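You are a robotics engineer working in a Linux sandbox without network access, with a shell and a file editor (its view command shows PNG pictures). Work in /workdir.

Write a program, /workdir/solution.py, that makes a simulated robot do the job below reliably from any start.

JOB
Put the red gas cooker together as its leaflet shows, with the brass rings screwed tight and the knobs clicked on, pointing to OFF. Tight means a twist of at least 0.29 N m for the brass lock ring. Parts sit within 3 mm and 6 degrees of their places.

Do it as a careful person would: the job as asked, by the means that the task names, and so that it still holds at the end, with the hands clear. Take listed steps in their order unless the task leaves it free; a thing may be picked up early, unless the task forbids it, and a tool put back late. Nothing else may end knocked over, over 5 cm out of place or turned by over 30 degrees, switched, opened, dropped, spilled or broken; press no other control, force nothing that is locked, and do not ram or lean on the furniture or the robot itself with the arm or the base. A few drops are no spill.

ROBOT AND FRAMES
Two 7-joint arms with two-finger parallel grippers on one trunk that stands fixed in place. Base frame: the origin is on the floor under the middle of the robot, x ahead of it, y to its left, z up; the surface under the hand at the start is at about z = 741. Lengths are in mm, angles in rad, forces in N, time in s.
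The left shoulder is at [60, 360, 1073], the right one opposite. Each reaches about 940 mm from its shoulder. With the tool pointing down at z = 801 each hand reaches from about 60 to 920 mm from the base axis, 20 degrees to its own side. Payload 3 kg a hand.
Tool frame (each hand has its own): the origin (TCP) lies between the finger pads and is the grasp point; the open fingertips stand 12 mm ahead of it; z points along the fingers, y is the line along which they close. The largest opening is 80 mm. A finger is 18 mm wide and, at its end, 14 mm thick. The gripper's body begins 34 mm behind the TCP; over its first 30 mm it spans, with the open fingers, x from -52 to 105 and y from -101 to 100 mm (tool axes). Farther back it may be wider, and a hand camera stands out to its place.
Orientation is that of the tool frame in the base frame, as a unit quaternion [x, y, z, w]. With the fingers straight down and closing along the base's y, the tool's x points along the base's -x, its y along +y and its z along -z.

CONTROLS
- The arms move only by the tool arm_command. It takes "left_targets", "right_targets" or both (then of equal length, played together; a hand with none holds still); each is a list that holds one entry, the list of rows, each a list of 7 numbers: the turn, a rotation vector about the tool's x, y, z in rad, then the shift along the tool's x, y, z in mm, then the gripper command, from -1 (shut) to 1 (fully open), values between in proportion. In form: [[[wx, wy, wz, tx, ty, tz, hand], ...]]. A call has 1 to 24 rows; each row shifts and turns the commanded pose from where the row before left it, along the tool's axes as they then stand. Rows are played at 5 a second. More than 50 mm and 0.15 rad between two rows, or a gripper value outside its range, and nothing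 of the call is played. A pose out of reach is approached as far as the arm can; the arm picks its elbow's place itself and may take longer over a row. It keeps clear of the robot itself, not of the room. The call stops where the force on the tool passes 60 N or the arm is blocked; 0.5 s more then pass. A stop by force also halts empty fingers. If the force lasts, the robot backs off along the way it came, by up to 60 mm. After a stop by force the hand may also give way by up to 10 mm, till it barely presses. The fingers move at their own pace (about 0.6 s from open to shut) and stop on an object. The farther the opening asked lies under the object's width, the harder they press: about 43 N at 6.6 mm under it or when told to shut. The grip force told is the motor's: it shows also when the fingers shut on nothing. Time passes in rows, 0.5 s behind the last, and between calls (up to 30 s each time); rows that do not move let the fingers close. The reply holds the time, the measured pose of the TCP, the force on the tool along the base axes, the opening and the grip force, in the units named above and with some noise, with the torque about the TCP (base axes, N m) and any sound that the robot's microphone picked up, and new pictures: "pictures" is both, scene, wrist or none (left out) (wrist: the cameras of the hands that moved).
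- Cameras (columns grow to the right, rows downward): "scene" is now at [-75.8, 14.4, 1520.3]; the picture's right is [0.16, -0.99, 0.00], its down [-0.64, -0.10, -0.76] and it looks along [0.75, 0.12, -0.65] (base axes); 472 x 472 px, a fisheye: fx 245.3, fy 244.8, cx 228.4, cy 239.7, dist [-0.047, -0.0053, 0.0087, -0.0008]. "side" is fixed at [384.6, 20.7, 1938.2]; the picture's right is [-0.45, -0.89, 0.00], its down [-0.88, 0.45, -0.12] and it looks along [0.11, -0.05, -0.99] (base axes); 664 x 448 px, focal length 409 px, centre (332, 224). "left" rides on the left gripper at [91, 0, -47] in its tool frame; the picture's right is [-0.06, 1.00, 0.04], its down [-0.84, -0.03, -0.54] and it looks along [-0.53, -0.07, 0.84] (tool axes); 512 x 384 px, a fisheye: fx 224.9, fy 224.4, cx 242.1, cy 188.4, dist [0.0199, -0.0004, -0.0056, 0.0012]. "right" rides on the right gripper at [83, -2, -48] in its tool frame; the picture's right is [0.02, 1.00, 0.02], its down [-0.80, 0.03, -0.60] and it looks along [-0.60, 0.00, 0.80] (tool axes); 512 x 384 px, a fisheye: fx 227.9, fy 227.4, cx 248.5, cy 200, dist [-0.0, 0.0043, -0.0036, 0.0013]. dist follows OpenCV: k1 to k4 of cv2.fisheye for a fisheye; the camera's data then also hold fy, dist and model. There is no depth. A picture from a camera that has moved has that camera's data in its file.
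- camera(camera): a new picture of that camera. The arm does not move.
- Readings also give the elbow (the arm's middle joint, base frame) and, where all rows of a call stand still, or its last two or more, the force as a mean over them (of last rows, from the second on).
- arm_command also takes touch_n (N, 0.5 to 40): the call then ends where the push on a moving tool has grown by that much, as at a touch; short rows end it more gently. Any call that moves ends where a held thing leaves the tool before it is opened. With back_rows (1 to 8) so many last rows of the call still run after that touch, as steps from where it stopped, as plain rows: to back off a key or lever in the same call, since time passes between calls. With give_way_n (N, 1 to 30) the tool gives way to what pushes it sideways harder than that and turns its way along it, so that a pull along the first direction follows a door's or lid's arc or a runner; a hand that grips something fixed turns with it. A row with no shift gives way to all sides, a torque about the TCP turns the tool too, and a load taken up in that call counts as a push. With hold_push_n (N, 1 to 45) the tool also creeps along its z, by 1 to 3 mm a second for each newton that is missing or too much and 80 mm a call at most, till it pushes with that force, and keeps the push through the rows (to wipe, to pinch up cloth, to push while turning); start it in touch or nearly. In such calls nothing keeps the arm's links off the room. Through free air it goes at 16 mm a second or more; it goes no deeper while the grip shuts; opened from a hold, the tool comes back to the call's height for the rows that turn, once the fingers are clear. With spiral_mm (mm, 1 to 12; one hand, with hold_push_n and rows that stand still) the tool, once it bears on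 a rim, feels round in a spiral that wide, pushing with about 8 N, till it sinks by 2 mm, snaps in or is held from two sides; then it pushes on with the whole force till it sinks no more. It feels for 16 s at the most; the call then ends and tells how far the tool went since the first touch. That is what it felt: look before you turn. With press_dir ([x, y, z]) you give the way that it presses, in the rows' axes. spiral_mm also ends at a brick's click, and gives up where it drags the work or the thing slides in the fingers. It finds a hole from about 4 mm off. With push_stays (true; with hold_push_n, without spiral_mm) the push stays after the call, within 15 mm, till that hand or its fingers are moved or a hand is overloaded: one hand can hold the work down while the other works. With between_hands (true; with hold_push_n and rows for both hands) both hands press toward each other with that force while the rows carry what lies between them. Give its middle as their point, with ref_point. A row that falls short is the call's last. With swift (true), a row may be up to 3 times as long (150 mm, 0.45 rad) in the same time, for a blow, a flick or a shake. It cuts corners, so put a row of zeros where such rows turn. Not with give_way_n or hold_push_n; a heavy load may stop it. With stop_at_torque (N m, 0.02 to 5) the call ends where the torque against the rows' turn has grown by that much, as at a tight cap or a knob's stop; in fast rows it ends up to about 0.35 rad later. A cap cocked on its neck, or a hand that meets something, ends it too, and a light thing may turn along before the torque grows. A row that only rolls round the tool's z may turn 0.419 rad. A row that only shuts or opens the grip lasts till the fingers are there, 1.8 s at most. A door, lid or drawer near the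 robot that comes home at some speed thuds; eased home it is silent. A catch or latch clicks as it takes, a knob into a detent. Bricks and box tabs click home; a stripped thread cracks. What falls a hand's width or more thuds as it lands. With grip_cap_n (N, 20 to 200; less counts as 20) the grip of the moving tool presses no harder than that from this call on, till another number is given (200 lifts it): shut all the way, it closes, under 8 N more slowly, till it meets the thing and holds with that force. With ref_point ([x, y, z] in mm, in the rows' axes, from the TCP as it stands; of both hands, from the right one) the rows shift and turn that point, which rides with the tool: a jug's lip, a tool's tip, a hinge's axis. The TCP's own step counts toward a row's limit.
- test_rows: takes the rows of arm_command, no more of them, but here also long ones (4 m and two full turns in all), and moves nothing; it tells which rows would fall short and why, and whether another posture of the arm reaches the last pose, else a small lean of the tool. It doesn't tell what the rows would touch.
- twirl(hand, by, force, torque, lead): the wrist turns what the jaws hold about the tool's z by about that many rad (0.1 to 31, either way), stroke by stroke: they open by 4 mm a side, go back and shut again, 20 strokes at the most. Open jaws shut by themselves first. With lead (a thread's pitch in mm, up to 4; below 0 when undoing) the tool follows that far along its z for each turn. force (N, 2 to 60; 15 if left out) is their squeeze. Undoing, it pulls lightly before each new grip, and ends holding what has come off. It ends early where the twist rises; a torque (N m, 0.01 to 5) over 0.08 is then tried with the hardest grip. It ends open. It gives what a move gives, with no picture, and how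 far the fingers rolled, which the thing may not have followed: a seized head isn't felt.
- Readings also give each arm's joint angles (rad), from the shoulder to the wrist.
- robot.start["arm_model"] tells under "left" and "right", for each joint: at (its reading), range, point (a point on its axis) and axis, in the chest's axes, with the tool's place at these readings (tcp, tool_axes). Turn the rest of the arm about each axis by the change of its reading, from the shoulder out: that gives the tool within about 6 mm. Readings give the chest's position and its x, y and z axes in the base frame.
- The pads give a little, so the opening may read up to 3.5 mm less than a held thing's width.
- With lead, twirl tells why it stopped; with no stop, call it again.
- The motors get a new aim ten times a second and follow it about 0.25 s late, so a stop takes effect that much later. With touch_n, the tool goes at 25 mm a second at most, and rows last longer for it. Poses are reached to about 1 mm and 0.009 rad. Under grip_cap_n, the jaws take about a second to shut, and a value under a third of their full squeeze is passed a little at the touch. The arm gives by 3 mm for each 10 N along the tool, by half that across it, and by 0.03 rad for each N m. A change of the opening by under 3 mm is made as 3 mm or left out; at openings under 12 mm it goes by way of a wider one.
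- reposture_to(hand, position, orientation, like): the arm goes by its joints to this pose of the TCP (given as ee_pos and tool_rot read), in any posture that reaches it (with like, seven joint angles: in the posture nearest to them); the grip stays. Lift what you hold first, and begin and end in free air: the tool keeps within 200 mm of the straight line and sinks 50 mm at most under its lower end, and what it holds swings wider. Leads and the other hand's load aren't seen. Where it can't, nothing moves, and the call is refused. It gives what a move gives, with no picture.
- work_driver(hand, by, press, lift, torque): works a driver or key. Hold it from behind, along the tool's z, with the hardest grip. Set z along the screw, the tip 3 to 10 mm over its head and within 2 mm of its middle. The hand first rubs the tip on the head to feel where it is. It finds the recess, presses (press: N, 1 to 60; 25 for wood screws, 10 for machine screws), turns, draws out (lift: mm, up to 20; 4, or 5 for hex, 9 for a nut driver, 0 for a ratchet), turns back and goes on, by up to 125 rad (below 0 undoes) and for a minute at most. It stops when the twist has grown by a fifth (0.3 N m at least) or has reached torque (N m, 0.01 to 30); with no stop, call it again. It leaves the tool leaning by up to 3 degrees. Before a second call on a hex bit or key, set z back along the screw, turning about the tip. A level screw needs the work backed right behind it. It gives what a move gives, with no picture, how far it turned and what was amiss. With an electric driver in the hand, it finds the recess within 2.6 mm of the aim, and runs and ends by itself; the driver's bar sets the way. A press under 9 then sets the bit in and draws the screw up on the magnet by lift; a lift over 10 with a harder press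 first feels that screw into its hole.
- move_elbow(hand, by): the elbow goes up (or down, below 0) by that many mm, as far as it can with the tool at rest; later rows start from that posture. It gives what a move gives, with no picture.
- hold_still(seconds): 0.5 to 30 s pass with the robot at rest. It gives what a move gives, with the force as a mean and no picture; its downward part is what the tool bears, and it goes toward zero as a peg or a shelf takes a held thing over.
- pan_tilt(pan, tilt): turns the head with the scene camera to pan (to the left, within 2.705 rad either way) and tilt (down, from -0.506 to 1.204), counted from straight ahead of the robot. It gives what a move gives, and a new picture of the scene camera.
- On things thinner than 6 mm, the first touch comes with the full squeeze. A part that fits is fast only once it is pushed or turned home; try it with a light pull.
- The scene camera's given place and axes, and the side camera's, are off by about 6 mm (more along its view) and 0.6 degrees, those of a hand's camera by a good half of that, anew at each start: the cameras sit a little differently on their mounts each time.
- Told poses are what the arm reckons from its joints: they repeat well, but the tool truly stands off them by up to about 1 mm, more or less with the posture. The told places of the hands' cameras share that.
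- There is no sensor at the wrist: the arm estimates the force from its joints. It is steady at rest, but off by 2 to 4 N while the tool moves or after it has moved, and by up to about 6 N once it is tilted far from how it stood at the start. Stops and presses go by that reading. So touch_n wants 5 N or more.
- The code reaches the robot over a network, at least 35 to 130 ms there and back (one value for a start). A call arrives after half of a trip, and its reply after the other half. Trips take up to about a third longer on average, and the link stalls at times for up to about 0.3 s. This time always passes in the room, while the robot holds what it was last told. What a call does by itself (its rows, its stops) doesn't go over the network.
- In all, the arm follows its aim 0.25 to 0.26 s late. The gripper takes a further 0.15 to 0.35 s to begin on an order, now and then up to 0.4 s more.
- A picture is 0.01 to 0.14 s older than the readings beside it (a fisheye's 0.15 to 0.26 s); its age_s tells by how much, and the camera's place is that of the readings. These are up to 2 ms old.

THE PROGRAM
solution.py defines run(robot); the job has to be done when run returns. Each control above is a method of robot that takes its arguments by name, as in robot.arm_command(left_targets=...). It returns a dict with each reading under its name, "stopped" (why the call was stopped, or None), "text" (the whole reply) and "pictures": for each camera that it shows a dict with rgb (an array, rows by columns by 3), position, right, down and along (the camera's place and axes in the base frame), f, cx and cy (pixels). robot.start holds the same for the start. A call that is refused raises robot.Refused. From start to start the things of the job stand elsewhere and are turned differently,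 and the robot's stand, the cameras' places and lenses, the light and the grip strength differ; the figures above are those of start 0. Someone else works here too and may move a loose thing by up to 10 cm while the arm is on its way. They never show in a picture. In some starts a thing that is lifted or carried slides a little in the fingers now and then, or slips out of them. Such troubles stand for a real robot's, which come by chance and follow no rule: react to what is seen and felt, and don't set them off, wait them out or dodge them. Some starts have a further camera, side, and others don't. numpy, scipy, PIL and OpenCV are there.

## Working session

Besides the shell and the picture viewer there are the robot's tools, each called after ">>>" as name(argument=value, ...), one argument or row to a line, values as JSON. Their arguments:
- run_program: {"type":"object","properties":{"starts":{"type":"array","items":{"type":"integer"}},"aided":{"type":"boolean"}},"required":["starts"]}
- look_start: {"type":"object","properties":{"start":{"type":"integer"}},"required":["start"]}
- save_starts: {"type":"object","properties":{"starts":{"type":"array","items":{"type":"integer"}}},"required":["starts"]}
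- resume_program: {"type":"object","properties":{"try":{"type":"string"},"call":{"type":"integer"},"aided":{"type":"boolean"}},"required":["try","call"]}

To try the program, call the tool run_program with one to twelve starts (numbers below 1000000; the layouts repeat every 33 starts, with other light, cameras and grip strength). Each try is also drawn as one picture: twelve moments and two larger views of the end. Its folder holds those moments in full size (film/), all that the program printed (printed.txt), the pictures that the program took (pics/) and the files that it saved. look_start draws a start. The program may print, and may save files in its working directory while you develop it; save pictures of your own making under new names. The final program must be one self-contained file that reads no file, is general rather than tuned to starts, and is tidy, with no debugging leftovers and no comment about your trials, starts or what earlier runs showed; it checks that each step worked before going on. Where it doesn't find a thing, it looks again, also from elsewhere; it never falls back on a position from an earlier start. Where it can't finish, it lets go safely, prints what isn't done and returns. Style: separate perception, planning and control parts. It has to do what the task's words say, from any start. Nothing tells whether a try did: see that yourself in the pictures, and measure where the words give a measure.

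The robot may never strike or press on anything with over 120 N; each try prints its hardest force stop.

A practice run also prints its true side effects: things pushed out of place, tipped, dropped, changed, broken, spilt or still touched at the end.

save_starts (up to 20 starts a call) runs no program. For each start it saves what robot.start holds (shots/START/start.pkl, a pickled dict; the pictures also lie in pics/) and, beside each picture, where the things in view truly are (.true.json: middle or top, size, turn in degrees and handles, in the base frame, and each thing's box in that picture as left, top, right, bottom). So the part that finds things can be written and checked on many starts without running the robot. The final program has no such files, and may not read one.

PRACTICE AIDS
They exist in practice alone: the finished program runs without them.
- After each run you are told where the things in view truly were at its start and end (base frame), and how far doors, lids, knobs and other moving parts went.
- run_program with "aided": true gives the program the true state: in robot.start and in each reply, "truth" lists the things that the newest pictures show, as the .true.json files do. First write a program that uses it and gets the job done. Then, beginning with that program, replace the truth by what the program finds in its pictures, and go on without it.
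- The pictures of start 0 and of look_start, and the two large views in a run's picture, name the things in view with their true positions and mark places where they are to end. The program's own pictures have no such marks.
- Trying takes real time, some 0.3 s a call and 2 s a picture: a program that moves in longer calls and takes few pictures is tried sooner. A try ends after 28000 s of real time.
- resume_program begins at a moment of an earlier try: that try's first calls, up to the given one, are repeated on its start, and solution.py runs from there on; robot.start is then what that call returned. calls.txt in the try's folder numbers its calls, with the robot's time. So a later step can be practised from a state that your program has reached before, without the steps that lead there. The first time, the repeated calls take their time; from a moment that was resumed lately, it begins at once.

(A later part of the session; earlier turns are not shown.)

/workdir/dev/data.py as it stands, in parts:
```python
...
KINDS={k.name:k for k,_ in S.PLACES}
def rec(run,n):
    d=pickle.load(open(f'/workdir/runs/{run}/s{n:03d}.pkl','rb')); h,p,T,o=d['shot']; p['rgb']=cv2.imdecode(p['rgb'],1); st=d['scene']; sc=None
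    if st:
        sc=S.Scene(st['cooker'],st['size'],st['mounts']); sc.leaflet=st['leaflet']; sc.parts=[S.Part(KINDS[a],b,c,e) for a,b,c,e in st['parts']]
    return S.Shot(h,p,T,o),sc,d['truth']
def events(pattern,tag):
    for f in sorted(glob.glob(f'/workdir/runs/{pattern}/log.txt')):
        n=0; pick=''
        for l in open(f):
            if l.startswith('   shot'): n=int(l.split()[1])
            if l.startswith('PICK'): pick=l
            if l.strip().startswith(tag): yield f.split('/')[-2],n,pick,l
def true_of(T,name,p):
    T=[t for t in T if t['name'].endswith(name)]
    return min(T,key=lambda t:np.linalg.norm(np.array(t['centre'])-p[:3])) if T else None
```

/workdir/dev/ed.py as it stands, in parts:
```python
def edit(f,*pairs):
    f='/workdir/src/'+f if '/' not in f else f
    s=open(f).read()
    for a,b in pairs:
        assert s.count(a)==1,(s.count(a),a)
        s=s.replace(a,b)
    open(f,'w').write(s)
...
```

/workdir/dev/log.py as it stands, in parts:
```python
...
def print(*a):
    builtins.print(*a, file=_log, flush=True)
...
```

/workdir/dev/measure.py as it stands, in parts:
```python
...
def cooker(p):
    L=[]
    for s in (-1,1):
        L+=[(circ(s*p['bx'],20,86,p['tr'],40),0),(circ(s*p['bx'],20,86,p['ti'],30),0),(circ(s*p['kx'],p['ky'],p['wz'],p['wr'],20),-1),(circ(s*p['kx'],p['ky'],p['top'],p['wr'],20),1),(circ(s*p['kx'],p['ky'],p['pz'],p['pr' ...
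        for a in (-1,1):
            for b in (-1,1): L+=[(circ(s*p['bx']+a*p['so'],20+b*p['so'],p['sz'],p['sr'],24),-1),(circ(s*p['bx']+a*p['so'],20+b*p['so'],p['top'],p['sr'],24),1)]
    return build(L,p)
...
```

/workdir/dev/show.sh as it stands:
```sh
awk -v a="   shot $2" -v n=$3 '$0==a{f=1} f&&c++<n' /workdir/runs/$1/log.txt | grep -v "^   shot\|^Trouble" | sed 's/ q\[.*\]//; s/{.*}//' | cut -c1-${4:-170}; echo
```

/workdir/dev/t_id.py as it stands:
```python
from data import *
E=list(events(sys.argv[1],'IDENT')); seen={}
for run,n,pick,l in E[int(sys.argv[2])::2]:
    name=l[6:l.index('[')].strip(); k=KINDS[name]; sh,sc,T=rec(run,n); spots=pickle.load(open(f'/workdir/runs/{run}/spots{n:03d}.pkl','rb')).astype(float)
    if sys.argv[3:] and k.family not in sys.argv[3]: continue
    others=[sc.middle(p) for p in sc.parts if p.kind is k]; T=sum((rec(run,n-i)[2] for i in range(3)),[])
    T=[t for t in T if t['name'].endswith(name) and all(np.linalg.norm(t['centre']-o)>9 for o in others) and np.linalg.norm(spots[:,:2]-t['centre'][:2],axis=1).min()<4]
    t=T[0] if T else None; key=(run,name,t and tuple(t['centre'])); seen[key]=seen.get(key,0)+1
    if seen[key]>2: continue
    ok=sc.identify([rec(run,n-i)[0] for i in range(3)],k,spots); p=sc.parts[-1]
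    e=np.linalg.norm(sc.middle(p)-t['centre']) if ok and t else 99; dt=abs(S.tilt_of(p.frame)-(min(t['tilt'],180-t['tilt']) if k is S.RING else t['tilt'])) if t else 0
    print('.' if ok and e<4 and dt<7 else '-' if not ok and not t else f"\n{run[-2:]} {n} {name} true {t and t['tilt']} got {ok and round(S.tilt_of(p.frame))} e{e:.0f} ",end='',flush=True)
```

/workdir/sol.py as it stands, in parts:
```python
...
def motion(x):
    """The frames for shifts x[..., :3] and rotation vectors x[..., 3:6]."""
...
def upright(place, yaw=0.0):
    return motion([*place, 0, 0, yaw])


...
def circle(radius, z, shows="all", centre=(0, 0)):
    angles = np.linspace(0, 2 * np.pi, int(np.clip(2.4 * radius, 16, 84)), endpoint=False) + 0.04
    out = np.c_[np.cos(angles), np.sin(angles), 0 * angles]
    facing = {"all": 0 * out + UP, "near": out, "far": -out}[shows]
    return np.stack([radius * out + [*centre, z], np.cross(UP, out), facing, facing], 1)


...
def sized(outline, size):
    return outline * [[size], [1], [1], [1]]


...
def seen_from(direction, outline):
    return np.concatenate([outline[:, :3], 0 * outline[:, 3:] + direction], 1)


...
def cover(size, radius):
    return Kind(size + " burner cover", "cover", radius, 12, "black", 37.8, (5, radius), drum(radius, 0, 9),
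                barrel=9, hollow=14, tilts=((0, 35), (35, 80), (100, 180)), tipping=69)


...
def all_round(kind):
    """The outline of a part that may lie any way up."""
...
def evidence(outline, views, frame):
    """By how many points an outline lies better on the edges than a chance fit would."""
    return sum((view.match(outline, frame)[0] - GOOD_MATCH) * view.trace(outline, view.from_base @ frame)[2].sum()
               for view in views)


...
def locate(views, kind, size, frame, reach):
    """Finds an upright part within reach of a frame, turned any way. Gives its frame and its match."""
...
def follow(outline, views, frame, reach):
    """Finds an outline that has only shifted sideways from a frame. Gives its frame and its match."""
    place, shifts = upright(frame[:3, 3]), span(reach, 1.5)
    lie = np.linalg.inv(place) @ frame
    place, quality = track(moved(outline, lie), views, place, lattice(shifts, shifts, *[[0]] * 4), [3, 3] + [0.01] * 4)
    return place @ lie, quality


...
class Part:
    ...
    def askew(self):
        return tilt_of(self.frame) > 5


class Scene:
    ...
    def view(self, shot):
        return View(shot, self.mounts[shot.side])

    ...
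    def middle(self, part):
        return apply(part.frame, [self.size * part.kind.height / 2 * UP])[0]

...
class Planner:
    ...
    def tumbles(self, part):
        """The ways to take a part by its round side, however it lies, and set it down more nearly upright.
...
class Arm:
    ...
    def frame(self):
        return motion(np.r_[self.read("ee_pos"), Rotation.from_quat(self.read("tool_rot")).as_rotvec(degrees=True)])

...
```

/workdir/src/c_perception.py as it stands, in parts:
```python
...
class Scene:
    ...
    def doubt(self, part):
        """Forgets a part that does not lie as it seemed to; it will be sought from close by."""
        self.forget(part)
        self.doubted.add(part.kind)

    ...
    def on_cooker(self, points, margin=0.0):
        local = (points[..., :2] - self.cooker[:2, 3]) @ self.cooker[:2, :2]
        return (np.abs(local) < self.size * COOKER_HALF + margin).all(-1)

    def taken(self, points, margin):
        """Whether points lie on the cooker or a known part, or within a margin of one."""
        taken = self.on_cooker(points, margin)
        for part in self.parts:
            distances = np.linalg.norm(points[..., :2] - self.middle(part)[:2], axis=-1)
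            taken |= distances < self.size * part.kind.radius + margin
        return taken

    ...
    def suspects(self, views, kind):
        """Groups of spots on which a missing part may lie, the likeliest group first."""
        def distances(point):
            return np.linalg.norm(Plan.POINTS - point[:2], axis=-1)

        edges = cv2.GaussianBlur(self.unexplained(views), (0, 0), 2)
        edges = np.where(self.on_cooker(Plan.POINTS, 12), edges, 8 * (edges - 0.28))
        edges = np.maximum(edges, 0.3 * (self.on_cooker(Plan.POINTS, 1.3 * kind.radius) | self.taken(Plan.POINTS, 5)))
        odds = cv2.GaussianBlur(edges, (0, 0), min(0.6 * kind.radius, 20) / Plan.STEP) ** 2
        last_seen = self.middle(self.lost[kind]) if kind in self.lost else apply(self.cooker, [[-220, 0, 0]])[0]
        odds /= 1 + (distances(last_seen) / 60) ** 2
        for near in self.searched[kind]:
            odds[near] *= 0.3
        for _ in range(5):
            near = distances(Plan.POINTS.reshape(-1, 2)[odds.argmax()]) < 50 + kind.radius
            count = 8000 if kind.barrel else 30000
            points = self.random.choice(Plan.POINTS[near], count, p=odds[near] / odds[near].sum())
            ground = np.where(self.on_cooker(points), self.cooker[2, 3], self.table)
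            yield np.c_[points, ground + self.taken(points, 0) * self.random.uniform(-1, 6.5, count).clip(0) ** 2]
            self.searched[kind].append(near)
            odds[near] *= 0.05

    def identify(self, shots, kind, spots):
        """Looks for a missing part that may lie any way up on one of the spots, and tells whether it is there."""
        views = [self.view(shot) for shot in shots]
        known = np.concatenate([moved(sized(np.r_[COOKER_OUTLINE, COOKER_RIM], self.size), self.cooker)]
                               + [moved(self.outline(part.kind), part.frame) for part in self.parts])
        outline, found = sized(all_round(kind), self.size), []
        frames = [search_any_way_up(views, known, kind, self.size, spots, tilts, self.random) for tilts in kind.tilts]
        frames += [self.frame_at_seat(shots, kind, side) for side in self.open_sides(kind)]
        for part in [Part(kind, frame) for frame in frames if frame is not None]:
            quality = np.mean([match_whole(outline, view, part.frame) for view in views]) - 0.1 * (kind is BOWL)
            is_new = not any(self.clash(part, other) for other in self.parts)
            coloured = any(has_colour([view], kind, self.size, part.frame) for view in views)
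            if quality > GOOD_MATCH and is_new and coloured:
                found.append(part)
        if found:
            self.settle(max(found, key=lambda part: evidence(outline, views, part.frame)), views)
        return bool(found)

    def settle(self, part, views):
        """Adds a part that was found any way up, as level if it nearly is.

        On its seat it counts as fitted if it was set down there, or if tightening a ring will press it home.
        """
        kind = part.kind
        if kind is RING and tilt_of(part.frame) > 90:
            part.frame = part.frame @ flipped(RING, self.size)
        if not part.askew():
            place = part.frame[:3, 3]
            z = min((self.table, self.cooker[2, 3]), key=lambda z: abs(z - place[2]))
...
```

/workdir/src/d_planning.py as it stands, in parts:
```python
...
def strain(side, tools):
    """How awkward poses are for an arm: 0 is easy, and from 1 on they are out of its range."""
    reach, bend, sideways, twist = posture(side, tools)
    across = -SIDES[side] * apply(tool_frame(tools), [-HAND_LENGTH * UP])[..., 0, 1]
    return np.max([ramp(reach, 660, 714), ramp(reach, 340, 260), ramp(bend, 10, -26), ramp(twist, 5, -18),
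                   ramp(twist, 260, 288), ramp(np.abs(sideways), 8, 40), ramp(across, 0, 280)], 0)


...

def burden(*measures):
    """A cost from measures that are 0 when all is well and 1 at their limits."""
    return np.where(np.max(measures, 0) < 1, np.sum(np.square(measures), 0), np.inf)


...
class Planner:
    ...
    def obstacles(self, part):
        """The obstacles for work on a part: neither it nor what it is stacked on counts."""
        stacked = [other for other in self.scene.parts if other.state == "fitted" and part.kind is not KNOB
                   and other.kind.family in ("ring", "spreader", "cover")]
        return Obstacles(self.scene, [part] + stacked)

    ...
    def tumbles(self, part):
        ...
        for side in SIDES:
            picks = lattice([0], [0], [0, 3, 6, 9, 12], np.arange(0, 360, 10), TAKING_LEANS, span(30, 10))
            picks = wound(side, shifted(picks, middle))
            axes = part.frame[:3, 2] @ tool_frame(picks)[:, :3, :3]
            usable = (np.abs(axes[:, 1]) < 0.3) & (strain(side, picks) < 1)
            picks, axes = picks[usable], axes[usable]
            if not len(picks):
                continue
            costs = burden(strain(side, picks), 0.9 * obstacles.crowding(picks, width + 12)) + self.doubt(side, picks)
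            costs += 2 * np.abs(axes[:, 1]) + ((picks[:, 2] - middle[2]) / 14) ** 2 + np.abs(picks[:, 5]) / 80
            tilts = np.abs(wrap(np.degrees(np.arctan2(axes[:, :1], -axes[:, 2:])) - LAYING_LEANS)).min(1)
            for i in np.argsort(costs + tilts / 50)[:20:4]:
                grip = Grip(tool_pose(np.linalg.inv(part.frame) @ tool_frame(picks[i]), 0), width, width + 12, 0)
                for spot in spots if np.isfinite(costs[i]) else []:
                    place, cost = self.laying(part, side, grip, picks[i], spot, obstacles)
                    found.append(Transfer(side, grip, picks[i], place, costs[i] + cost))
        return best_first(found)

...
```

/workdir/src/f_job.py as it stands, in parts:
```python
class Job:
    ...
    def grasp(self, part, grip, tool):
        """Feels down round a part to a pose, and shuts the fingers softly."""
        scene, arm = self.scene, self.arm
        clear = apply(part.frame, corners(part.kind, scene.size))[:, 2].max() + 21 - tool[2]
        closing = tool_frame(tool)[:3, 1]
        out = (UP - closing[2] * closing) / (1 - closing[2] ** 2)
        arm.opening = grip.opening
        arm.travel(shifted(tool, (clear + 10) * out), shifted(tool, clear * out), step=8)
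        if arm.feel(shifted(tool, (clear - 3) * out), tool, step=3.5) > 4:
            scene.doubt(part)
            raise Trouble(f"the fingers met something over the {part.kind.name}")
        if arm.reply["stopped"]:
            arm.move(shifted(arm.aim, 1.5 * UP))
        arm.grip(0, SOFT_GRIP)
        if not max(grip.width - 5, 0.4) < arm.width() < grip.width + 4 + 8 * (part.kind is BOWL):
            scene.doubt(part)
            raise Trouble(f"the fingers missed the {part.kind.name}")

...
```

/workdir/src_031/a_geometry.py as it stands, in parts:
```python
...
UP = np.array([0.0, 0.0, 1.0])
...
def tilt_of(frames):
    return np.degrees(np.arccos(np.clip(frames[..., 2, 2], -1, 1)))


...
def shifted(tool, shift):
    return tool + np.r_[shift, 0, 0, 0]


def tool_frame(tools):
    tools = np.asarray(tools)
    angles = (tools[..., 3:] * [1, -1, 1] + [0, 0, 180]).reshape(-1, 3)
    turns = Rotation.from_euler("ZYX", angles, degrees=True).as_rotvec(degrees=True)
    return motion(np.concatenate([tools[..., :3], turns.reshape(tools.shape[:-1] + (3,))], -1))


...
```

```bash
cd /workdir/dev && cat > t_cv2.py <<'E'
from data import *
E=[e for e in events(sys.argv[1],'PART') if 'cover' in e[3]]; seen={}
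old=S.all_round
def new(kind):
    o=old(kind)
    n=len(S.circle(kind.radius,0)); o=o.copy(); o[:n]=S.seen_from(S.UP,S.circle(kind.radius,kind.barrel,'far')); return o
R=[]
for run,n,pick,l in E:
    name=' '.join(l.split()[1:4]); k=KINDS[name]; sh,sc,T=rec(run,n); p=[p for p in sc.parts if p.kind is k][0]
    t=true_of(T,name,p.frame[:3,3])
    if not t or 8<t['tilt']<170: continue
    views=[sc.view(sh)]; F=S.upright([*sc.middle(p)[:2],t['foot_top_z'][0]]) if p.askew() else p.frame
    if p.askew() and t['tilt']>90: F[2,3]=t['centre'][2]-6*sc.size
    fr,q=S.locate(views,k,sc.size,F,7)
    if q<0.35: continue
    r=[t['tilt'],k.radius]
    for f in (old,new):
        o=S.sized(f(k),sc.size); ov=S.follow(o,views,fr@S.motion([0,0,sc.size*k.height,180,0,0]),7.5)
        r.append(S.evidence(o,views,ov[0])-max(S.evidence(o,views,fr),0))
    R.append(r)
R=np.array(R)
for up in (0,1):
  for big in (0,1):
    X=R[((R[:,0]<90)==up)&((R[:,1]>25)==big)]
    if len(X): print('up' if up else 'down','big' if big else 'small',len(X),[np.percentile(X[:,j],[0,5,50,95,100]).round(1) for j in (2,3)])
E
python t_cv2.py '0[23]*'
```

```text
down small 26 [array([-0.1,  3.2,  9.6, 20.9, 32.2]), array([ 3.7,  5.5, 14. , 23.6, 30. ])]
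down big 26 [array([-13.5,   6.9,   9.3,  12. ,  30.4]), array([-9.2, 16.3, 19. , 21.8, 30.3])]
up small 109 [array([-34.5, -25.5, -17.3,  -9. ,  -3.1]), array([-35.1, -24.7, -13.3,  -6.8,   4.7])]
up big 98 [array([-29.2, -22.3, -17.1, -10.7,  -6.4]), array([-22.8, -15.5,  -9.7,  -5.7,  -3.5])]
```

```bash
cd /workdir/dev && sed -i 's/^    R.append(r)/    R.append(r)\n    if (r[0]<90 and r[3]>-5) or (r[0]>90 and r[3]<9): print(run,n,np.round(r,1),round(q,2),(F[2,3]-sc.table).round())/' t_cv2.py && python t_cv2.py '0[23]*'
```

```text
027_start83 43 [ 0.  21.5 -8.2 -0.4] 0.96 -0.0
028_start67 108 [180.   21.5   4.3   6.2] 0.95 0.0
028_start69 228 [180.   21.5   4.8   8.7] 0.94 0.0
028_start73 154 [180.   21.5  -0.1   3.7] 0.75 56.0
028_start85 121 [ 0.  21.5 -4.6  3.2] 0.94 -1.0
028_start87 109 [180.   21.5   2.9   5.2] 0.9 -0.0
028_start87 111 [180.   21.5   7.6   8.6] 0.89 -1.0
029_start95 62 [  0.   28.9 -11.   -3.5] 0.95 -1.0
031_start112 315 [  0.   28.9 -13.9  -4.2] 0.97 -1.0
031_start116 160 [ 0.  21.5 -8.8 -2.8] 0.96 -1.0
031_start119 283 [180.   28.9 -13.5  -9.2] 0.7 54.0
032_start119 235 [ 0.  21.5 -3.1  4.7] 0.9 54.0
032_start119 319 [ 0.  21.5 -5.3  2.7] 0.91 55.0
down small 26 [array([-0.1,  3.2,  9.6, 20.9, 32.2]), array([ 3.7,  5.5, 14. , 23.6, 30. ])]
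down big 26 [array([-13.5,   6.9,   9.3,  12. ,  30.4]), array([-9.2, 16.3, 19. , 21.8, 30.3])]
up small 109 [array([-34.5, -25.5, -17.3,  -9. ,  -3.1]), array([-35.1, -24.7, -13.3,  -6.8,   4.7])]
up big 98 [array([-29.2, -22.3, -17.1, -10.7,  -6.4]), array([-22.8, -15.5,  -9.7,  -5.7,  -3.5])]
```

```bash
cd /workdir/dev && cat > /tmp/e3.py <<'E'
import sys; sys.path.insert(0,'/workdir/dev')
from ed import *
edit('c_perception.py',
('''            ground = np.where(self.on_cooker(points), self.cooker[2, 3], self.table)
            yield np.c_[points, ground + self.taken(points, 0) * self.random.uniform(-1, 6.5, count).clip(0) ** 2]
''','''            raised = self.taken(points, 0) * self.random.uniform(-1, 6.5, count).clip(0) ** 2
            yield np.c_[points, self.ground(points) + raised]
'''),
('''    def taken(self, points, margin):
''','''    def ground(self, points):
        return np.where(self.on_cooker(points), self.cooker[2, 3], self.table)

    def taken(self, points, margin):
'''),
('''        if found:
            self.settle(max(found, key=lambda part: evidence(outline, views, part.frame)), views)
        return bool(found)
''','''        if found:
            part = max(found, key=lambda part: evidence(outline, views, part.frame))
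            if kind.family == "cover":
                self.favour_level(part, views)
            self.settle(part, views)
        return bool(found)

    def favour_level(self, cover, views):
        """A black cover merges with its shadow, so it is taken to lie level unless the views speak against that."""
        middle, outline = self.middle(cover), sized(all_round(cover.kind), self.size)
        level = locate(views, cover.kind, self.size, upright([*middle[:2], self.ground(middle)]), 3)[0]
        if evidence(outline, views, cover.frame) - evidence(outline, views, level) < 6.5 * len(views):
            cover.frame = level
'''))
edit('d_planning.py',
('''            costs = burden(strain(side, picks), 0.9 * obstacles.crowding(picks, width + 12)) + self.doubt(side, picks)
''','''            approach = [shifted(picks, height * way_out(picks)) for height in (0, 8, 16)]
            crowding = np.max([obstacles.crowding(tools, width + 12) for tools in approach], 0)
            costs = burden(strain(side, picks), 0.9 * crowding) + self.doubt(side, picks)
'''),
('''def burden(*measures):
''','''def way_out(tools):
    """The shift that raises a tool by 1 mm and keeps what is between its fingers in the middle."""
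    closing = tool_frame(tools)[..., :3, 1]
    return (UP - closing[..., 2:] * closing) / (1 - closing[..., 2:] ** 2)


def burden(*measures):
'''))
edit('f_job.py',
('''        closing = tool_frame(tool)[:3, 1]
        out = (UP - closing[2] * closing) / (1 - closing[2] ** 2)
''','''        out = way_out(tool)
'''))
E
python /tmp/e3.py; grep -n "def shifted" -A6 ../src/a_geometry.py; grep -n "def upright" -A4 ../src/a_geometry.py
cat > t_mv.py <<'E'
from data import *
run,name=sys.argv[1:3]; last=[]
for n in range(1,int(sys.argv[3])):
    T=[t for t in rec(run,n)[2] if t['name'].endswith(name)]
    for t in T:
        if all(np.linalg.norm(np.array(t['centre'])-c)>3 for c in last): last.append(np.array(t['centre'])); print(n,t['centre'],t['tilt'],t['foot_top_z'])
E
python t_mv.py 032_start117 'pot stand' 240; python story.py 032_start117 | head -2
```

```text
85:def shifted(tool, shift):
86-    return tool + np.r_[shift, 0, 0, 0]
87-
88-
89-def tool_frame(tools):
90-    tools = np.asarray(tools)
91-    angles = (tools[..., 3:] * [1, -1, 1] + [0, 0, 180]).reshape(-1, 3)
60:def upright(place, yaw=0.0):
61-    return motion([*place, 0, 0, yaw])
62-
63-
64-def turned(frame, yaws):
1 [846.0, 224.0, 780.0] 0 [747.0, 813.0]
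1 [798.0, -393.0, 780.0] 0 [747.0, 813.0]
28 [800.0, -411.0, 780.0] 0 [747.0, 813.0]
40 [797.0, -442.0, 779.0] 17 [714.0, 844.0]
231 [785.0, -437.0, 779.0] 17 [715.0, 844.0]
17 bowl p DROP #23@-69,-225,-21/T42 I26(e0,T41) p DROP #35@5,-344,-26/T0 I38(e108,T27) p2 missed #52@7,-376,-27/T17 I55(e832,T0) p
17 ring p DROP #69@-16,111,17/T18 I72(e1,T20) p #81@-406,63,-52/T0 p DROP #90@-66,74,7/T0 i I96(e1,T0) p2
```

```bash
cd /workdir && cat > /tmp/e4.py <<'E'
import sys; sys.path.insert(0,'/workdir/dev')
from ed import *
edit('a_geometry.py',('return tool + np.r_[shift, 0, 0, 0]','return tool + np.concatenate([shift, np.zeros_like(shift)], -1)'))
E
python /tmp/e4.py; python dev/build.py log; cd dev; (python t_id.py '03[12]*' 0 cover > /tmp/a0 & python t_id.py '03[12]*' 1 cover > /tmp/a1; wait); cat /tmp/a0 /tmp/a1; echo
cat > t_tb.py <<'E'
from data import *
for run,n,pick,l in events(sys.argv[1],'PICK'):
    try: sc=rec(run,n+1)[1]
    except Exception: continue
    for p in sc.parts:
        if p.state=='loose' and p.askew() and p.kind.barrel and p.kind.name in l and not (run=='032_start119' and 'cover' in l):
            t0=time.time(); T=S.Planner(sc).tumbles(p); print(run[-2:],n,p.kind.family[:2],'T%.0f'%S.tilt_of(p.frame),l.split()[-3],'%.2f'%T[0].cost if T else None,end=' | ',flush=True)
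E
python t_tb.py '03[12]*' | fold -w 200
```

```text
12 108 large burner cover true None got 0 e99 .........--
19 187 large burner cover true None got 84 e99 -
19 318 large burner cover true 40 got False e99 ........-.......----.-..
15 178 large burner cover true 68 got 114 e1 .....
Still running in the background as job /tmp/bash_jobs.1000/a0af444801a6 (pid 12413).
```

```bash
tail -n +6 /tmp/bash_jobs.1000/a0af444801a6/stdout; cat /tmp/bash_jobs.1000/a0af444801a6/stderr; cd /workdir/dev; sh show.sh 031_start112 108 6 200;  sh show.sh 032_start112 108 1 200
```

```text
11 87 sp T91 1.22 1.22 | 12 69 sp T9 0.51 0.51 | 12 121 co T7 0.67 0.67 | 13 69 ri T54 1.38 1.33 | 13 168 co T179 4.46 4.46 | 13 180 co T178 2.62 2.62 | 14 75 ri T22 0.46 0.46 | 14 139 co T153 3.56 3.
56 | 14 177 kn T129 1.67 1.68 | 15 84 sp T15 1.27 1.27 | 15 105 sp T19 0.67 0.67 | 15 135 co T12 0.45 0.44 | 16 81 ri T45 1.27 1.27 | 16 121 sp T153 3.06 3.06 | 16 133 sp T90 1.04 1.04 | 16 145 sp T90
 0.9 0.90 | 16 171 co T12 0.74 0.74 | 17 112 sp T42 1.25 1.25 | 17 168 co T16 1.72 1.55 | 17 180 co T179 6.88 6.83 | 17 192 co T14 1.27 1.31 | 17 204 co T26 1.87 1.64 | 17 216 co T178 6.19 6.88 | 18 5
2 ri T18 1.65 1.65 | 18 127 co T18 0.95 0.95 | 19 82 ri T19 1.48 1.48 | 19 190 co T25 1.54 1.54 | 19 214 co T15 1.36 1.14 | 19 282 co T177 2.71 2.60 | 20 108 co T16 0.14 0.14 | 11 98 sp T180 2.74 2.74
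 | 11 111 sp T90 1.15 0.94 | 11 157 kn T90 0.89 0.95 | 12 90 sp T17 0.36 0.36 | 12 150 sp T35 0.76 0.76 | 12 164 co T8 0.43 0.43 | 15 73 ri T19 0.28 0.28 | 15 85 ri T5 0.22 0.22 | 15 128 sp T18 1.33 1
.33 | 15 149 sp T22 0.61 0.58 | 15 178 co T49 0.67 0.67 | 17 72 ri T20 2.14 2.14 | 17 130 sp T19 0.33 0.33 | 17 201 kn T92 0.9 0.91 | 20 76 sp T39 0.76 0.76 | 20 103 sp T180 2.66 2.66 | 20 115 sp T90 
1.55 0.92 | 21 64 ri T6 0.27 0.27 | 21 85 ri T20 0.25 0.25 | 21 116 sp T38 1.01 1.01 | 21 186 kn T91 1.57 1.03 | 21 207 kn T175 3.0 2.82 | 21 219 kn T90 0.91 0.91 | 22 84 sp T6 0.54 0.54 |    band (0, 35) q 0.87 ev 117 T1 [713.8 -32.7 805.8] colour True
   band (35, 80) q 0.66 ev 32 T57 [713.9 -33.3 800.7] colour True
   band (100, 180) q 0.68 ev 74 T179 [713.7 -32.7 802.8] colour True
  SEAT large burner cover left [0.27, 0.37] [-11.2 -9.9 1.2 8.2 7.5 -0.0] TRUE d[-72.1 -72.3 -36.9] yaw 148.0 tilt 0
IDENT large burner cover [760.5 47.6 811.4] [713.7 -33.0 805.4] T0 loose TRUE [('[714.0 -33.0 805.0]', 0)]
```

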